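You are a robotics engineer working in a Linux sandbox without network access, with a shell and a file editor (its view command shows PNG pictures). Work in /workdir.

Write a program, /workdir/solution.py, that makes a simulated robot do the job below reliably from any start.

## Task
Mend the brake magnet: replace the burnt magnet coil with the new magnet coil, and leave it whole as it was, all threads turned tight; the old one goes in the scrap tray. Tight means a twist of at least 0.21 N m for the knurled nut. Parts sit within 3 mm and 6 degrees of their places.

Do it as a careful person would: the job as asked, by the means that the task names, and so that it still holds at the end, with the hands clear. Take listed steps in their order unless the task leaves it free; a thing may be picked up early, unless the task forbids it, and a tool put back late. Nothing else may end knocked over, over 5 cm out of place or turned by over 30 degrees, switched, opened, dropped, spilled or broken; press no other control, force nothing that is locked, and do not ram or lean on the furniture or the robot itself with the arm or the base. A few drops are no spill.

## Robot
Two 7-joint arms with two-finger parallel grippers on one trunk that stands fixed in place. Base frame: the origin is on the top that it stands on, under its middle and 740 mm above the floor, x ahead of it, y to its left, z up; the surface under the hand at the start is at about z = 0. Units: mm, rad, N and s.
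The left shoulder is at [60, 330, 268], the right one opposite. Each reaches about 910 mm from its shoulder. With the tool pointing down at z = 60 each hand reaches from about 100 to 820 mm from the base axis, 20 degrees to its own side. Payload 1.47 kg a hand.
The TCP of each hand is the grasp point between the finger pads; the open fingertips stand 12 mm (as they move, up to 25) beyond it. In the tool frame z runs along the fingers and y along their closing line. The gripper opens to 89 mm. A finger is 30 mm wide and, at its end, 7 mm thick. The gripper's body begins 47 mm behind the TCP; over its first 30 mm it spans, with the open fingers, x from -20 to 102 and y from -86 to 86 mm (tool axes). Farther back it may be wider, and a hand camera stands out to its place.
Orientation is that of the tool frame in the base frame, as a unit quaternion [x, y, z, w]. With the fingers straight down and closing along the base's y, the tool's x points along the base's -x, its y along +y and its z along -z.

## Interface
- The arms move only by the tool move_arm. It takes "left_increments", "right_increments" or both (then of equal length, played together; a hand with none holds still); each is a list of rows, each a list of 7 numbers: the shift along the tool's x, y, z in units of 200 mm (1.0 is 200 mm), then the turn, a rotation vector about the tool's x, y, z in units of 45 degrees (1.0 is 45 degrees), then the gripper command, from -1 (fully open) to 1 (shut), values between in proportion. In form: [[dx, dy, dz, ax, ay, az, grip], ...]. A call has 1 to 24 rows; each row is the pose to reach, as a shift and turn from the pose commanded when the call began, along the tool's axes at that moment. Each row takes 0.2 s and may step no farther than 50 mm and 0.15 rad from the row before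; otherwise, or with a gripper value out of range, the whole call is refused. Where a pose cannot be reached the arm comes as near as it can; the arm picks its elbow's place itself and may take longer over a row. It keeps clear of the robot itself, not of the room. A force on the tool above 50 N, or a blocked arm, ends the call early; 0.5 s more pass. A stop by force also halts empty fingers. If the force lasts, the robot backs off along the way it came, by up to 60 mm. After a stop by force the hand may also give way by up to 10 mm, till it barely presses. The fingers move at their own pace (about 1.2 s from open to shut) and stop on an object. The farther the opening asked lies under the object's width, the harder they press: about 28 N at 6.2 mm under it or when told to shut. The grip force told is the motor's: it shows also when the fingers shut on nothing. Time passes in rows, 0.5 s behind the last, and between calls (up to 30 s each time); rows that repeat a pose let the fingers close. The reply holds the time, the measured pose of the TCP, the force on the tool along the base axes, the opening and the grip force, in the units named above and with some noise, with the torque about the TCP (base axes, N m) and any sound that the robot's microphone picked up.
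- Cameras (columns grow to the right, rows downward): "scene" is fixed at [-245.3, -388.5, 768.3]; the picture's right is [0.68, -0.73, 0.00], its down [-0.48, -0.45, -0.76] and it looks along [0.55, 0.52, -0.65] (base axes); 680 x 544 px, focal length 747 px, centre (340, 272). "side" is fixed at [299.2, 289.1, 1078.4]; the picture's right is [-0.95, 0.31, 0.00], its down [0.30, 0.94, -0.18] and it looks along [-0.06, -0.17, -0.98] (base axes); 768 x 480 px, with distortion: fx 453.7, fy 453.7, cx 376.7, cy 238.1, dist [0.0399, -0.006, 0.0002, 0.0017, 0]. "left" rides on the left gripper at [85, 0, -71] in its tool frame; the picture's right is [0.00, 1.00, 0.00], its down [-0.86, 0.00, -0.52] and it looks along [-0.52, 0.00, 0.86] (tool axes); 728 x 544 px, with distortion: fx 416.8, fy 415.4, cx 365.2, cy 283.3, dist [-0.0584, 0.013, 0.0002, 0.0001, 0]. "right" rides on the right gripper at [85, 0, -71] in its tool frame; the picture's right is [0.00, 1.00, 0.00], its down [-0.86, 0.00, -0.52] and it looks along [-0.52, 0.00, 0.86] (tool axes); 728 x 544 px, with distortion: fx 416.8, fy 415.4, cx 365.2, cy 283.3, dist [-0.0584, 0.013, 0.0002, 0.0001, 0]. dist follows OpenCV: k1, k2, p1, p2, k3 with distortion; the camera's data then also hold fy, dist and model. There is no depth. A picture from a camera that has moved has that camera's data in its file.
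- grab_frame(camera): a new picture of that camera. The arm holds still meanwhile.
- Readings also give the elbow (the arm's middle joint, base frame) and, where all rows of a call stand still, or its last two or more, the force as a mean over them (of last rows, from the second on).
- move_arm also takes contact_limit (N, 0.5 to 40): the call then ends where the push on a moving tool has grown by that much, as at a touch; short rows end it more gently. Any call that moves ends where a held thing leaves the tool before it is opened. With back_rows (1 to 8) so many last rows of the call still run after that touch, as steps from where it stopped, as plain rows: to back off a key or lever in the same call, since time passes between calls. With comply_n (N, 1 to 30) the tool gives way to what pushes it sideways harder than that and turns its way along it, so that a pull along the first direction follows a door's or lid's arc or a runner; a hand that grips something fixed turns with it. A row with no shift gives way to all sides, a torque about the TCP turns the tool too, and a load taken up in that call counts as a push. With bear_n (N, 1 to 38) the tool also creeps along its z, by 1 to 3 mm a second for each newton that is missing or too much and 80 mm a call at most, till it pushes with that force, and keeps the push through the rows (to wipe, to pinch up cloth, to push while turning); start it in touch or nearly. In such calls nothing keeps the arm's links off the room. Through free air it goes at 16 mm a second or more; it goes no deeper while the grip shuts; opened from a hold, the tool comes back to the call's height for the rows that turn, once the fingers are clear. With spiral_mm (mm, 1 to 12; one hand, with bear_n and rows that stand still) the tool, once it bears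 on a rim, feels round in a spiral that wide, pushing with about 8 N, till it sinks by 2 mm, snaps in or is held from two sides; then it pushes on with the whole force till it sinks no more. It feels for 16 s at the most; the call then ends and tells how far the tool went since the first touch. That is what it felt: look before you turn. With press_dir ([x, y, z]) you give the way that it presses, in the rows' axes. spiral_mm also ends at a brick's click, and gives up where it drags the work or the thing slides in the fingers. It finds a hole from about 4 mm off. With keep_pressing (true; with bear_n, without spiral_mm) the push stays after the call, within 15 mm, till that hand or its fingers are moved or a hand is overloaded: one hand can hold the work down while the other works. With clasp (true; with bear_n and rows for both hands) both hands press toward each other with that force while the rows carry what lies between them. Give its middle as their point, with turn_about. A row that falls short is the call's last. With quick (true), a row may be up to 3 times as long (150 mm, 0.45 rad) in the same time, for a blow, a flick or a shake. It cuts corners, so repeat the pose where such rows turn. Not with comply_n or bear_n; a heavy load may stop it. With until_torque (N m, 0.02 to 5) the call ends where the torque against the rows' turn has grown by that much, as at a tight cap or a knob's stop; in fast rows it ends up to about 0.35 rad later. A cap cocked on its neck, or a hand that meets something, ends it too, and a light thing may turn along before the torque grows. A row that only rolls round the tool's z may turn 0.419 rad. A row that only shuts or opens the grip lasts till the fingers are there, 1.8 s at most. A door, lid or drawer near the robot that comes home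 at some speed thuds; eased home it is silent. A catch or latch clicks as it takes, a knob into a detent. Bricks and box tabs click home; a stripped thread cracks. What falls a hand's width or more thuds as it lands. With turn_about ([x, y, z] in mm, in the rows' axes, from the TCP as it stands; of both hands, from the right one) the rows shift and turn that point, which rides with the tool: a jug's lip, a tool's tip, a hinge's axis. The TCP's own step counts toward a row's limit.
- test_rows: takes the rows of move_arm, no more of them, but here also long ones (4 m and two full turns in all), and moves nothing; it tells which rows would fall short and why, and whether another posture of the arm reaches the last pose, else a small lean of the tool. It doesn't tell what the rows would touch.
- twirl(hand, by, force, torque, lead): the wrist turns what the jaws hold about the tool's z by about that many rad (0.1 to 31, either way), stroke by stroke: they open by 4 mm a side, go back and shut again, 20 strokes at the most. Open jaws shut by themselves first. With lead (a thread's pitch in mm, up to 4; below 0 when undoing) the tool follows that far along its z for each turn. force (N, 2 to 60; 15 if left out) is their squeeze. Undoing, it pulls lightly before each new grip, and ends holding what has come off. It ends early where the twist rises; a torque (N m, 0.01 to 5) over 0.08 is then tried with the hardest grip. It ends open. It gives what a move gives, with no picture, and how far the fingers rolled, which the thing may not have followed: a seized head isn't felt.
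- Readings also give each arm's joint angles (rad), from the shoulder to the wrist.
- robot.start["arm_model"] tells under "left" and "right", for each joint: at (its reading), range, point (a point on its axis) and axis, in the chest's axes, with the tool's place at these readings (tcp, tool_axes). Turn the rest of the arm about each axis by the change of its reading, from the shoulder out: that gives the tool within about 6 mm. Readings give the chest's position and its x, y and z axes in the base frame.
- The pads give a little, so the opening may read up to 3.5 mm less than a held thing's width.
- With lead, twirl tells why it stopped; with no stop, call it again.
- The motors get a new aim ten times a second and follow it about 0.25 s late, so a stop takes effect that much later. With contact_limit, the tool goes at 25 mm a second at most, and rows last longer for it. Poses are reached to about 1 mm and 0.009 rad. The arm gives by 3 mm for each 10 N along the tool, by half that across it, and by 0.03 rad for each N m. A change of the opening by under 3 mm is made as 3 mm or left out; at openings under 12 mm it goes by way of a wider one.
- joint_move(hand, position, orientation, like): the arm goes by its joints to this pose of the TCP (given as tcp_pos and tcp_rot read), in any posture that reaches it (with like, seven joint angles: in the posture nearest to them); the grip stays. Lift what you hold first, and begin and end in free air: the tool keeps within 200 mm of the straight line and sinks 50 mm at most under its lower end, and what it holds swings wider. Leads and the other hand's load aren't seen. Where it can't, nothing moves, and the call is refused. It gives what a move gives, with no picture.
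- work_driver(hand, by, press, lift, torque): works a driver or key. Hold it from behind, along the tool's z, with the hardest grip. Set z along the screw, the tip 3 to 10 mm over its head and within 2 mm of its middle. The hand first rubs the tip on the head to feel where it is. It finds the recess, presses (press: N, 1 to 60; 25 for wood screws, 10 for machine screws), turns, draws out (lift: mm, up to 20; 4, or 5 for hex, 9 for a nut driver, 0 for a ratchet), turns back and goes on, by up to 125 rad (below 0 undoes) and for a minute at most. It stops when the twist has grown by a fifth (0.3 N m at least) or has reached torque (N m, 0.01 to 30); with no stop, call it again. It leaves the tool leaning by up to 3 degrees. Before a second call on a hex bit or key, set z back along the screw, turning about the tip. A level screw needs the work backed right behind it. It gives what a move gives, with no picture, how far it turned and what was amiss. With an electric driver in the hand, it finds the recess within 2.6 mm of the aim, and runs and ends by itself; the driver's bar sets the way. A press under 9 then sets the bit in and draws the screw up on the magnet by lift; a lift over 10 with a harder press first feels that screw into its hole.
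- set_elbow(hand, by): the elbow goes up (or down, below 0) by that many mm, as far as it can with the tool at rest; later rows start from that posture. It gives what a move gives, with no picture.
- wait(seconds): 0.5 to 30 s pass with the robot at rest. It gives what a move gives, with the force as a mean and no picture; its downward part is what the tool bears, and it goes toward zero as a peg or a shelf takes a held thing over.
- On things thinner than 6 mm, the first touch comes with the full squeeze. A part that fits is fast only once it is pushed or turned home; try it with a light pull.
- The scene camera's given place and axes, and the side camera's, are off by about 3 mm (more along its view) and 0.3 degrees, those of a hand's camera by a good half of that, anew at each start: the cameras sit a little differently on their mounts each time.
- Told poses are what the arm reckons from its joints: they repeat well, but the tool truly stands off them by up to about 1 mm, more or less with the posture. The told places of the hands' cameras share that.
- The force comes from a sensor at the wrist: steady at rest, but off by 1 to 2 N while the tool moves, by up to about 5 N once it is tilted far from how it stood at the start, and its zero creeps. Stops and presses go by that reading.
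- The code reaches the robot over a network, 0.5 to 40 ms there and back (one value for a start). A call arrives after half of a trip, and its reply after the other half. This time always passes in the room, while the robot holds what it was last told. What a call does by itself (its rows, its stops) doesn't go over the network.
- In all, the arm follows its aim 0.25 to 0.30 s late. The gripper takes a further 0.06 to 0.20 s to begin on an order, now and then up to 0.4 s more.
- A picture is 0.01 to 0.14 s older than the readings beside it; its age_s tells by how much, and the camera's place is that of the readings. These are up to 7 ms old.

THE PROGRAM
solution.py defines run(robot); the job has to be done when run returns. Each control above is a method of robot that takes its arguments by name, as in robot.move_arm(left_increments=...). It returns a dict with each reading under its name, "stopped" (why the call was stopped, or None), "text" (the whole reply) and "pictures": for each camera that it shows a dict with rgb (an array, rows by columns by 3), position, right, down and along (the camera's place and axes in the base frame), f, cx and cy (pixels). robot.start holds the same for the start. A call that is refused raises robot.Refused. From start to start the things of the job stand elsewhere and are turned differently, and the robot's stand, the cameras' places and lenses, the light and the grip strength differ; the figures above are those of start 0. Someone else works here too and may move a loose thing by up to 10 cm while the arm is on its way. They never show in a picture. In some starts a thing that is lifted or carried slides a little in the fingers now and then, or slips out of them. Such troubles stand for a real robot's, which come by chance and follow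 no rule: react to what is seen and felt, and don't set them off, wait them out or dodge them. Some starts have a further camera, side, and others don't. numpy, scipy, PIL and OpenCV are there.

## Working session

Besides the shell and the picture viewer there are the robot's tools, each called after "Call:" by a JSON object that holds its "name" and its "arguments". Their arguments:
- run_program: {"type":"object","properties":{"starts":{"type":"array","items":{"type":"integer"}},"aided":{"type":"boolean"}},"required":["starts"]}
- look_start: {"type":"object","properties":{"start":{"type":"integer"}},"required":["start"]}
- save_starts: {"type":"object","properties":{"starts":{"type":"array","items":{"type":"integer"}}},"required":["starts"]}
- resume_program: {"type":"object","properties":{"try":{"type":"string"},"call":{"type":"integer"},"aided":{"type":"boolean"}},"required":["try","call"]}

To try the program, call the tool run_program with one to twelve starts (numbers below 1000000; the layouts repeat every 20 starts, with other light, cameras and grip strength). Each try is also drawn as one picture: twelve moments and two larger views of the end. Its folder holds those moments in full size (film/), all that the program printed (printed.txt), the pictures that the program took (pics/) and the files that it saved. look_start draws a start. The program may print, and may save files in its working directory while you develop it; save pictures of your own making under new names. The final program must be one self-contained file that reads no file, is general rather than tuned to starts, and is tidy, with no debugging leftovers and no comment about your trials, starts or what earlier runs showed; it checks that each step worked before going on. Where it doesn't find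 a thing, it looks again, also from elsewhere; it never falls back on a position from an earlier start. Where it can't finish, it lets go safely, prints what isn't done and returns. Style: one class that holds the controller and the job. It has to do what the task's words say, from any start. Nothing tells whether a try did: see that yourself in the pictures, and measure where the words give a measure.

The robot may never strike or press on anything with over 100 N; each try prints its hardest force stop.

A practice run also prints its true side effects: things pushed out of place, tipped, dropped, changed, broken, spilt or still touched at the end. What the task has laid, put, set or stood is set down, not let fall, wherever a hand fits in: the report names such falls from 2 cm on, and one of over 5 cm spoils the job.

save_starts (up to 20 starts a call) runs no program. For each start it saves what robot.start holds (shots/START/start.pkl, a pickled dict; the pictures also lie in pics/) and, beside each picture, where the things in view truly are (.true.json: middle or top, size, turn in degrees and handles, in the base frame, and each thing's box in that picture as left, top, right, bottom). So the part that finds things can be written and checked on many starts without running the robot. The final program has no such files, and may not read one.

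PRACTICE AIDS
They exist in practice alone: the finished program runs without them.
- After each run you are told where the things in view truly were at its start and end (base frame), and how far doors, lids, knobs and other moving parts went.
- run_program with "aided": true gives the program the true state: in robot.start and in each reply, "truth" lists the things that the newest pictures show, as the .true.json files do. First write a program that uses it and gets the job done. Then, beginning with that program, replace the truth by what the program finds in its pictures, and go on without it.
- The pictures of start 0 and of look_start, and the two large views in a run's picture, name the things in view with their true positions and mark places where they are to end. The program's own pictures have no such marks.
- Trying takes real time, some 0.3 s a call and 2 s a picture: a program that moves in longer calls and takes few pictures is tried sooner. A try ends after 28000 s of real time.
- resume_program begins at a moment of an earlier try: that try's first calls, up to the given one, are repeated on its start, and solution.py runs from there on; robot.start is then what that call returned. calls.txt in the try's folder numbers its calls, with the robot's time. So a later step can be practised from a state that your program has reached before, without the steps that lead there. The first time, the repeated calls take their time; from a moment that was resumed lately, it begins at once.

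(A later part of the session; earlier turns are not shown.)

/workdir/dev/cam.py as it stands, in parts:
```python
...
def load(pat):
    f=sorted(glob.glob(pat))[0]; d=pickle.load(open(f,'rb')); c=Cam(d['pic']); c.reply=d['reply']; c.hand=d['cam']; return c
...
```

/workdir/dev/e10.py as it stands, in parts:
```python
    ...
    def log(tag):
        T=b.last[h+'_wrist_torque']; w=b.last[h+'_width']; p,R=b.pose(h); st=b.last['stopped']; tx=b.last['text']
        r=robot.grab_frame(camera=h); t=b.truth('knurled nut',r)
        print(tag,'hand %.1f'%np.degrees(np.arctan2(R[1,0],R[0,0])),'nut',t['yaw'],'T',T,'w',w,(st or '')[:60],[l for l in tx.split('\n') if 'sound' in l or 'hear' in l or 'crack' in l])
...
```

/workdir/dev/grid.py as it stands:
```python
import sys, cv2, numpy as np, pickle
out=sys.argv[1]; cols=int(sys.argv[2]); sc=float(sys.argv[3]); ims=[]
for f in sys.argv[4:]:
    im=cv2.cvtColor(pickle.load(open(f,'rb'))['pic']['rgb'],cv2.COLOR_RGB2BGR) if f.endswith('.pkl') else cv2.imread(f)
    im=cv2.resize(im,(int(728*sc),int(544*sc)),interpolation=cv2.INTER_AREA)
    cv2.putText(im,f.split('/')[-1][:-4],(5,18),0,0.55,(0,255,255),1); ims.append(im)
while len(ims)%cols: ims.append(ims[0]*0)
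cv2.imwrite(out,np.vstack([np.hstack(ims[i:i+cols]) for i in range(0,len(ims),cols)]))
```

View /workdir/view/a.png

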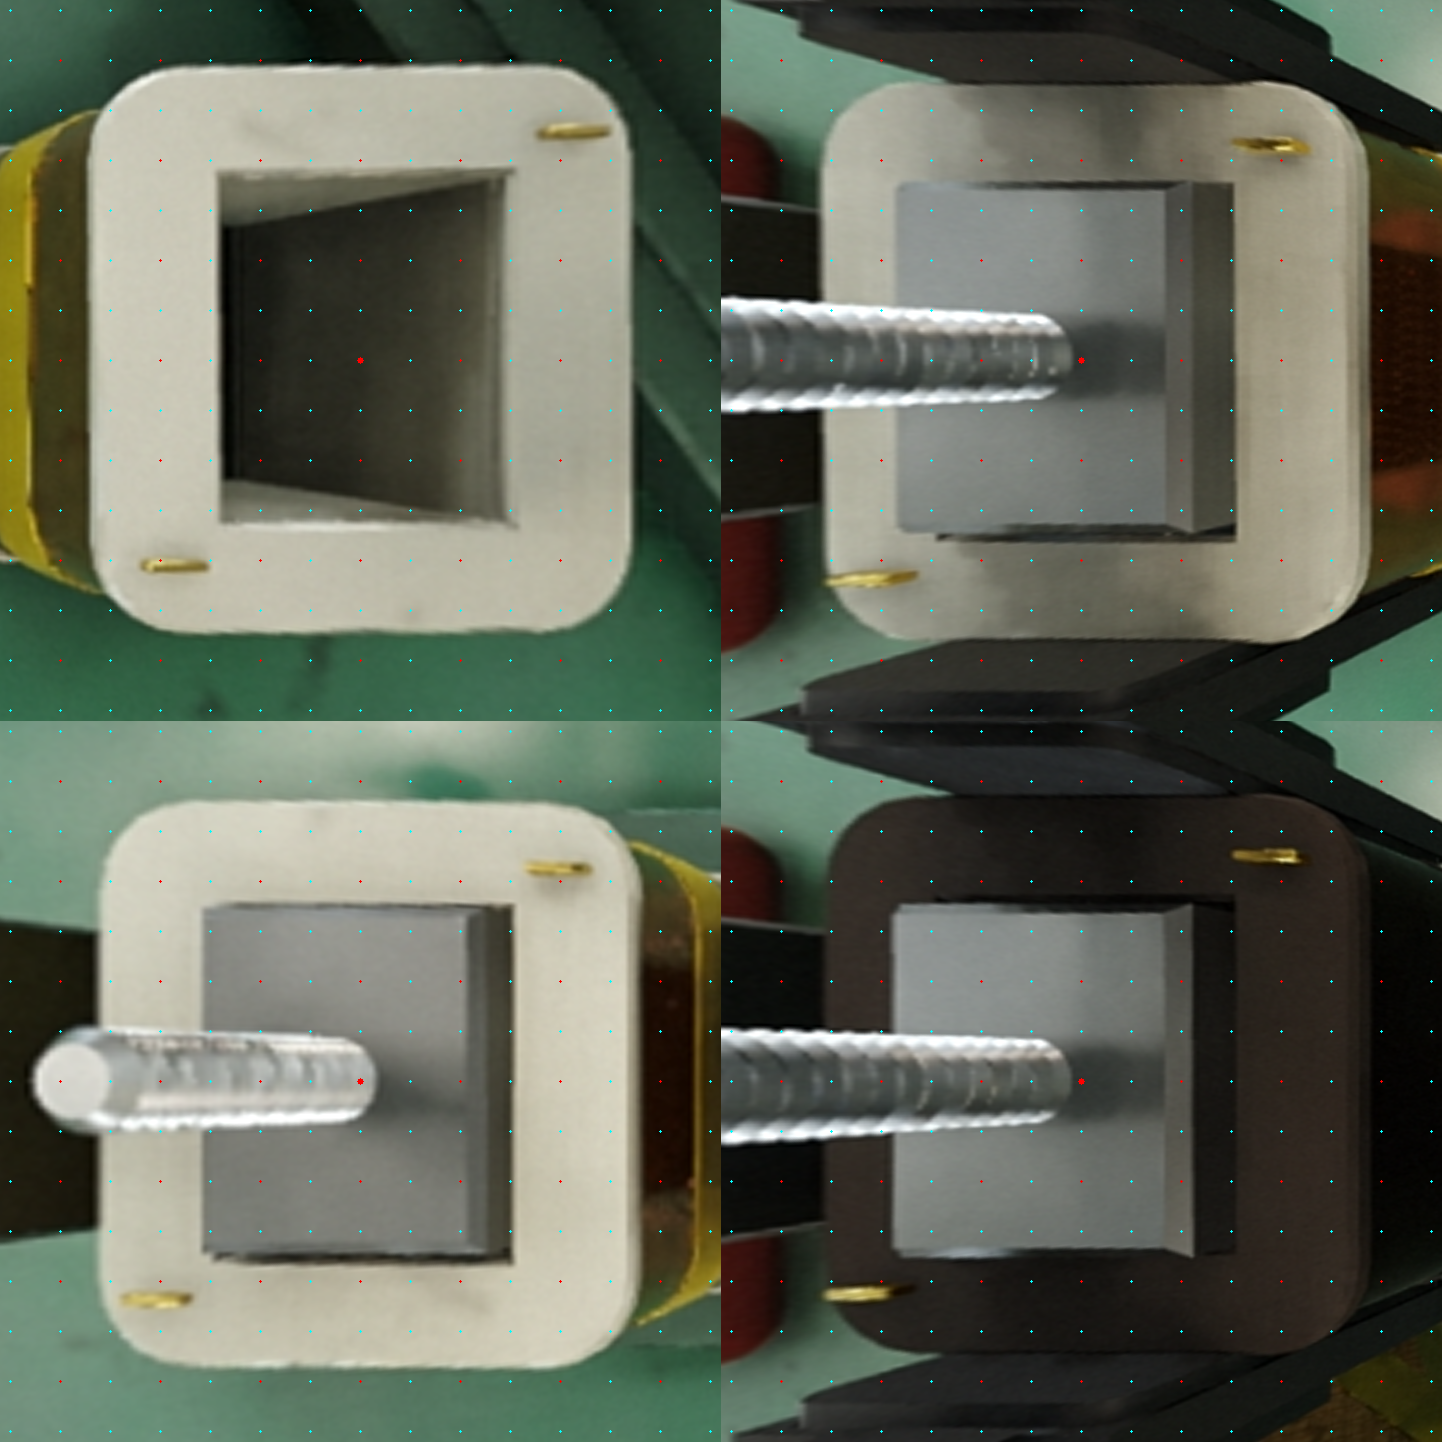

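View /workdir/view/b.png

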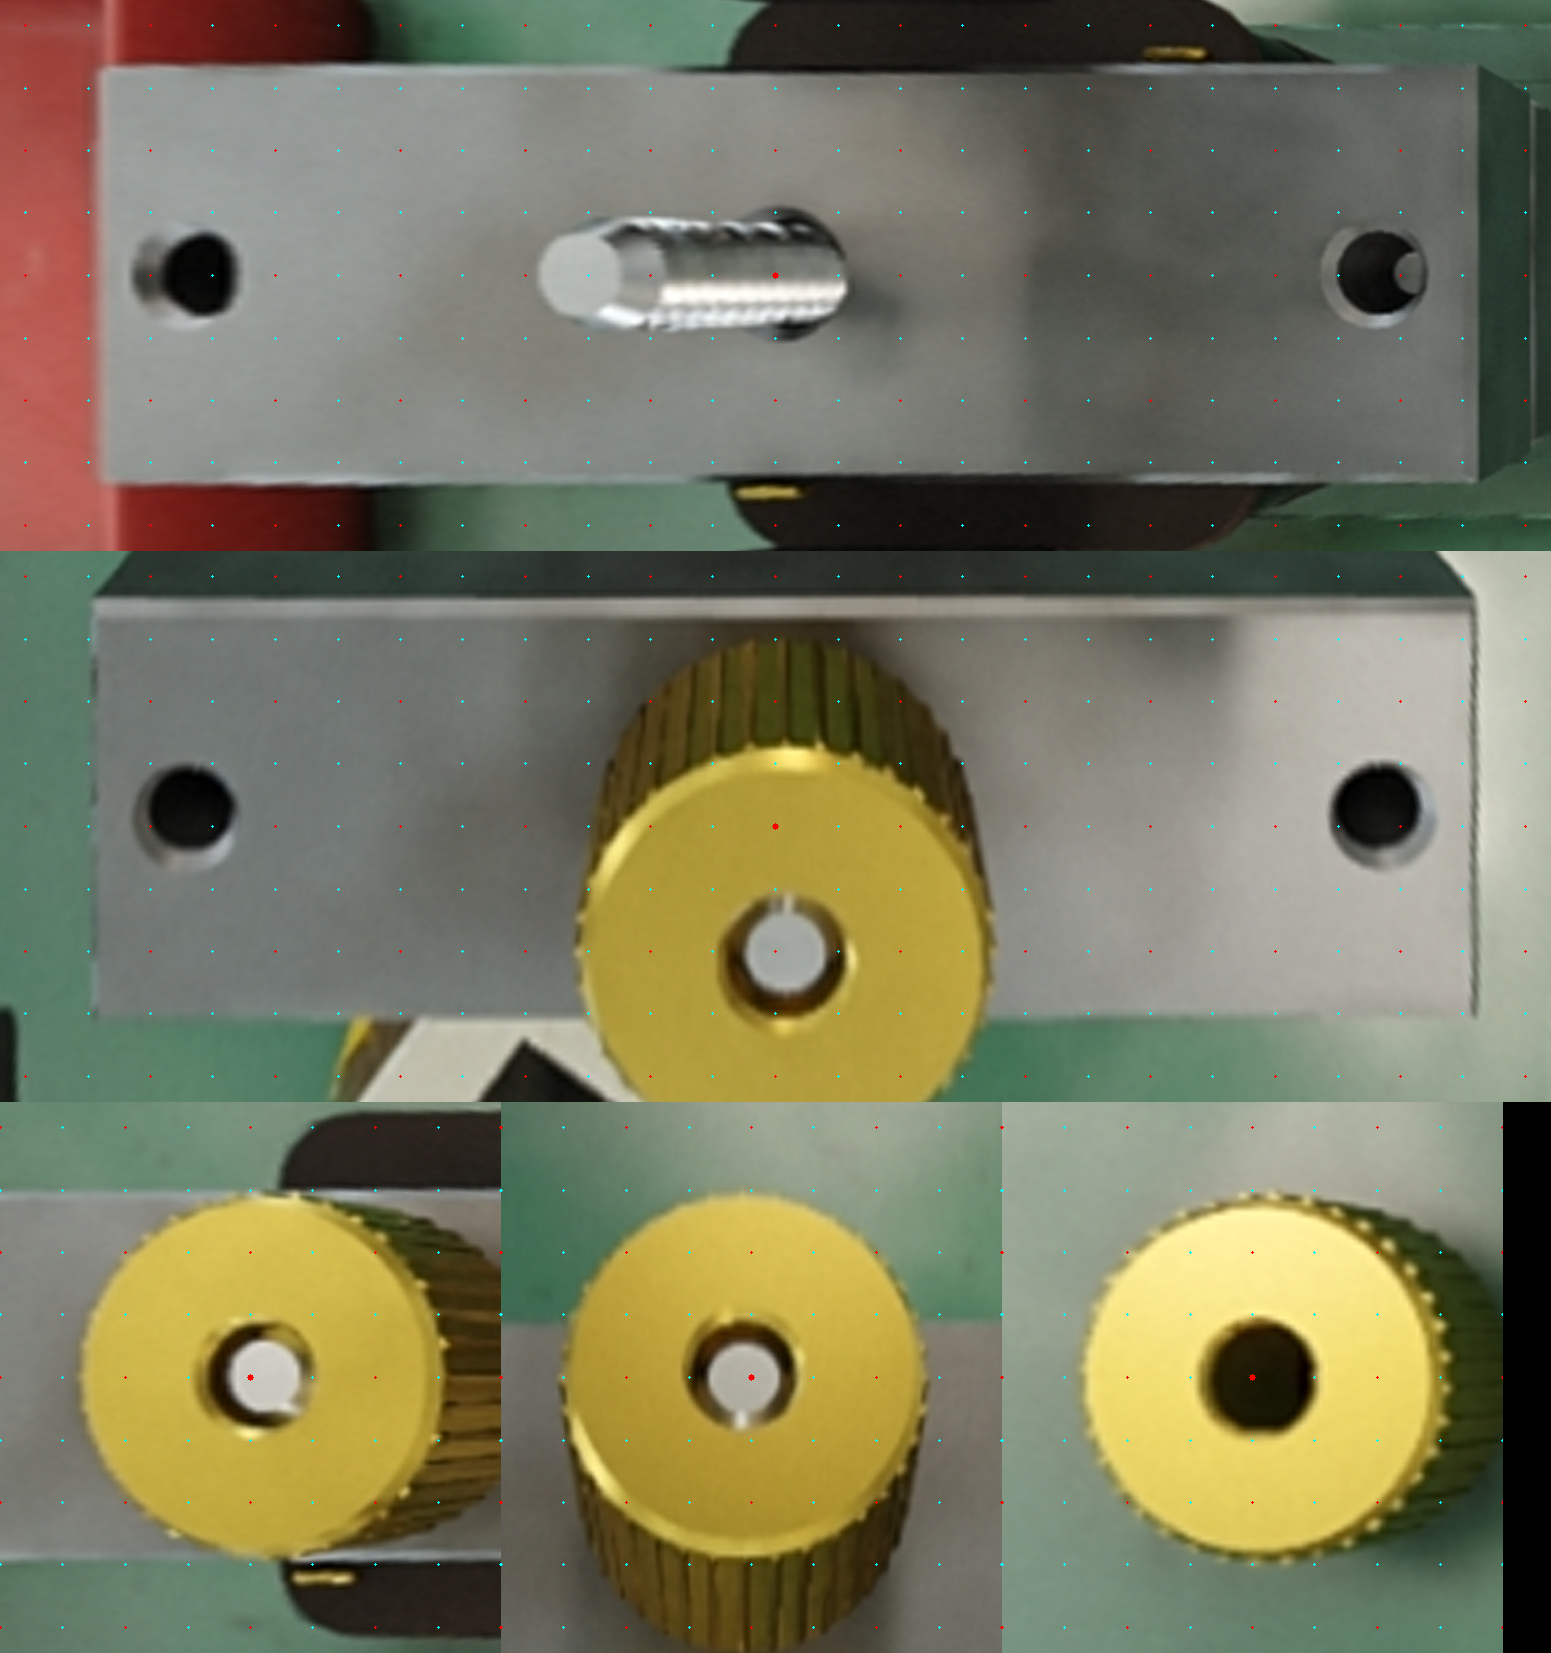

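```bash
mkdir -p /workdir/src && cd /workdir && cat > dev/col.py <<'E'
import pickle, numpy as np, cv2, json,sys
sys.path.insert(0,'dev')
from cam import Cam
# colour statistics of table / flange / nut / tray / bar in the start pictures
np.set_printoptions(precision=2,suppress=True,linewidth=200)
for s in range(20):
    d=pickle.load(open(f'shots/{s}/start.pkl','rb'))
    for n in ('right','left','scene'):
        im=d['pictures'][n]['rgb'].astype(float)+4
        a=np.log(im[...,1]/im[...,0]); b=np.log(im[...,1]/im[...,2])
        m=(a>0.25)&(b>0.1)&(im[...,1]>50)
        p=(abs(a)<0.12)&(im[...,1]>130)
        print(s,n[:2],'tab %.2f'%m.mean(),np.percentile(a[m],[10,50,90]),np.percentile(b[m],[10,50,90]),np.percentile(im[...,1][m],[10,50,90]),'pale',np.median(a[p]).round(2),np.median(b[p]).round(2),np.median(im[...,1][p]), end=' | ' if n=='right' else '\n') if n!='scene' else None
E
python3 dev/col.py; python3 dev/grid.py view/a.png 5 0.45 $(for i in $(seq 0 19); do echo shots/$i/pics/000_right.png; done)
```

```text
0 ri tab 0.43 [0.3  0.42 0.58] [0.17 0.22 0.31] [ 96. 130. 155.] pale 0.01 0.1 186.0 | 0 le tab 0.52 [0.33 0.49 0.6 ] [0.21 0.26 0.31] [ 98. 118. 132.] pale -0.02 0.09 169.0
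1 ri tab 0.40 [0.27 0.39 0.53] [0.25 0.31 0.39] [107. 135. 149.] pale -0.06 0.16 176.0 | 1 le tab 0.46 [0.32 0.5  0.63] [0.23 0.28 0.34] [ 96. 117. 138.] pale -0.01 0.1 165.0
2 ri tab 0.31 [0.27 0.37 0.5 ] [0.23 0.29 0.36] [100. 126. 139.] pale -0.04 0.12 171.0 | 2 le tab 0.33 [0.29 0.4  0.52] [0.29 0.34 0.38] [100. 127. 141.] pale -0.04 0.14 174.0
3 ri tab 0.30 [0.27 0.37 0.5 ] [0.18 0.23 0.29] [102. 131. 144.] pale -0.05 0.09 172.0 | 3 le tab 0.28 [0.32 0.47 0.6 ] [0.17 0.21 0.26] [ 99. 127. 142.] pale 0.01 0.05 168.0
4 ri tab 0.32 [0.28 0.36 0.49] [0.18 0.22 0.28] [111. 139. 152.] pale 0.01 0.08 186.0 | 4 le tab 0.34 [0.29 0.42 0.53] [0.2  0.25 0.29] [120. 141. 152.] pale -0.03 0.09 192.0
5 ri tab 0.19 [0.31 0.5  0.66] [0.17 0.25 0.33] [ 80. 111. 127.] pale -0.03 0.08 168.0 | 5 le tab 0.43 [0.33 0.5  0.64] [0.18 0.24 0.28] [ 94. 106. 116.] pale -0.02 0.07 155.0
6 ri tab 0.38 [0.27 0.37 0.53] [0.15 0.2  0.27] [104. 141. 153.] pale -0.02 0.07 184.0 | 6 le tab 0.29 [0.3  0.42 0.57] [0.22 0.26 0.32] [109. 125. 144.] pale -0.03 0.1 165.0
7 ri tab 0.33 [0.28 0.38 0.55] [0.17 0.22 0.29] [100. 125. 139.] pale -0.04 0.11 156.0 | 7 le tab 0.27 [0.31 0.48 0.62] [0.22 0.28 0.33] [109. 140. 162.] pale -0.03 0.11 176.0
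8 ri tab 0.17 [0.32 0.49 0.64] [0.24 0.32 0.42] [ 77.  99. 121.] pale 0.01 0.1 150.0 | 8 le tab 0.34 [0.32 0.49 0.62] [0.25 0.33 0.4 ] [ 98. 124. 139.] pale -0.02 0.13 189.0
9 ri tab 0.37 [0.28 0.4  0.54] [0.19 0.24 0.33] [ 84. 112. 133.] pale -0.06 0.11 162.0 | 9 le tab 0.52 [0.4  0.62 0.75] [0.13 0.18 0.23] [ 96. 121. 139.] pale 0.09 0.02 178.0
10 ri tab 0.27 [0.27 0.37 0.52] [0.23 0.28 0.37] [ 96. 123. 164.] pale -0.05 0.12 188.0 | 10 le tab 0.27 [0.3  0.44 0.57] [0.26 0.31 0.37] [ 79. 105. 113.] pale -0.06 0.12 140.0
11 ri tab 0.13 [0.29 0.41 0.53] [0.19 0.26 0.35] [ 96. 124. 142.] pale -0.02 0.08 160.0 | 11 le tab 0.25 [0.29 0.43 0.57] [0.18 0.22 0.28] [145. 161. 168.] pale -0.02 0.09 187.0
12 ri tab 0.36 [0.28 0.38 0.51] [0.18 0.24 0.32] [101. 129. 142.] pale -0.04 0.08 186.0 | 12 le tab 0.24 [0.31 0.43 0.53] [0.25 0.29 0.33] [ 99. 114. 137.] pale -0.04 0.09 165.0
13 ri tab 0.38 [0.28 0.36 0.51] [0.18 0.21 0.33] [ 90. 130. 163.] pale -0.02 0.08 191.0 | 13 le tab 0.36 [0.29 0.43 0.54] [0.18 0.23 0.27] [ 87. 117. 132.] pale -0.02 0.07 167.0
14 ri tab 0.41 [0.3  0.44 0.62] [0.12 0.17 0.25] [ 89. 127. 138.] pale 0.02 0.06 165.0 | 14 le tab 0.32 [0.32 0.5  0.62] [0.21 0.28 0.32] [104. 137. 160.] pale -0.03 0.11 184.0
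15 ri tab 0.29 [0.29 0.43 0.56] [0.16 0.21 0.29] [107. 139. 152.] pale 0.0 0.08 180.0 | 15 le tab 0.34 [0.34 0.46 0.59] [0.2  0.25 0.29] [119. 136. 152.] pale 0.0 0.08 178.0
16 ri tab 0.29 [0.3  0.47 0.6 ] [0.22 0.28 0.34] [ 91. 123. 133.] pale -0.02 0.09 167.0 | 16 le tab 0.24 [0.3  0.44 0.57] [0.24 0.29 0.33] [125. 144. 154.] pale -0.04 0.09 190.0
17 ri tab 0.35 [0.27 0.37 0.52] [0.17 0.21 0.31] [ 83. 118. 150.] pale -0.03 0.09 174.0 | 17 le tab 0.47 [0.3  0.44 0.58] [0.16 0.21 0.25] [ 96. 122. 132.] pale -0.03 0.05 180.0
18 ri tab 0.35 [0.28 0.39 0.54] [0.22 0.27 0.35] [ 78. 103. 117.] pale -0.05 0.12 153.0 | 18 le tab 0.42 [0.3  0.47 0.61] [0.25 0.3  0.35] [ 92. 106. 116.] pale -0.04 0.13 157.0
19 ri tab 0.34 [0.28 0.41 0.57] [0.17 0.22 0.3 ] [ 90. 112. 125.] pale -0.04 0.1 150.0 | 19 le tab 0.27 [0.31 0.43 0.56] [0.26 0.3  0.34] [ 92. 115. 123.] pale -0.11 0.13 151.0
```

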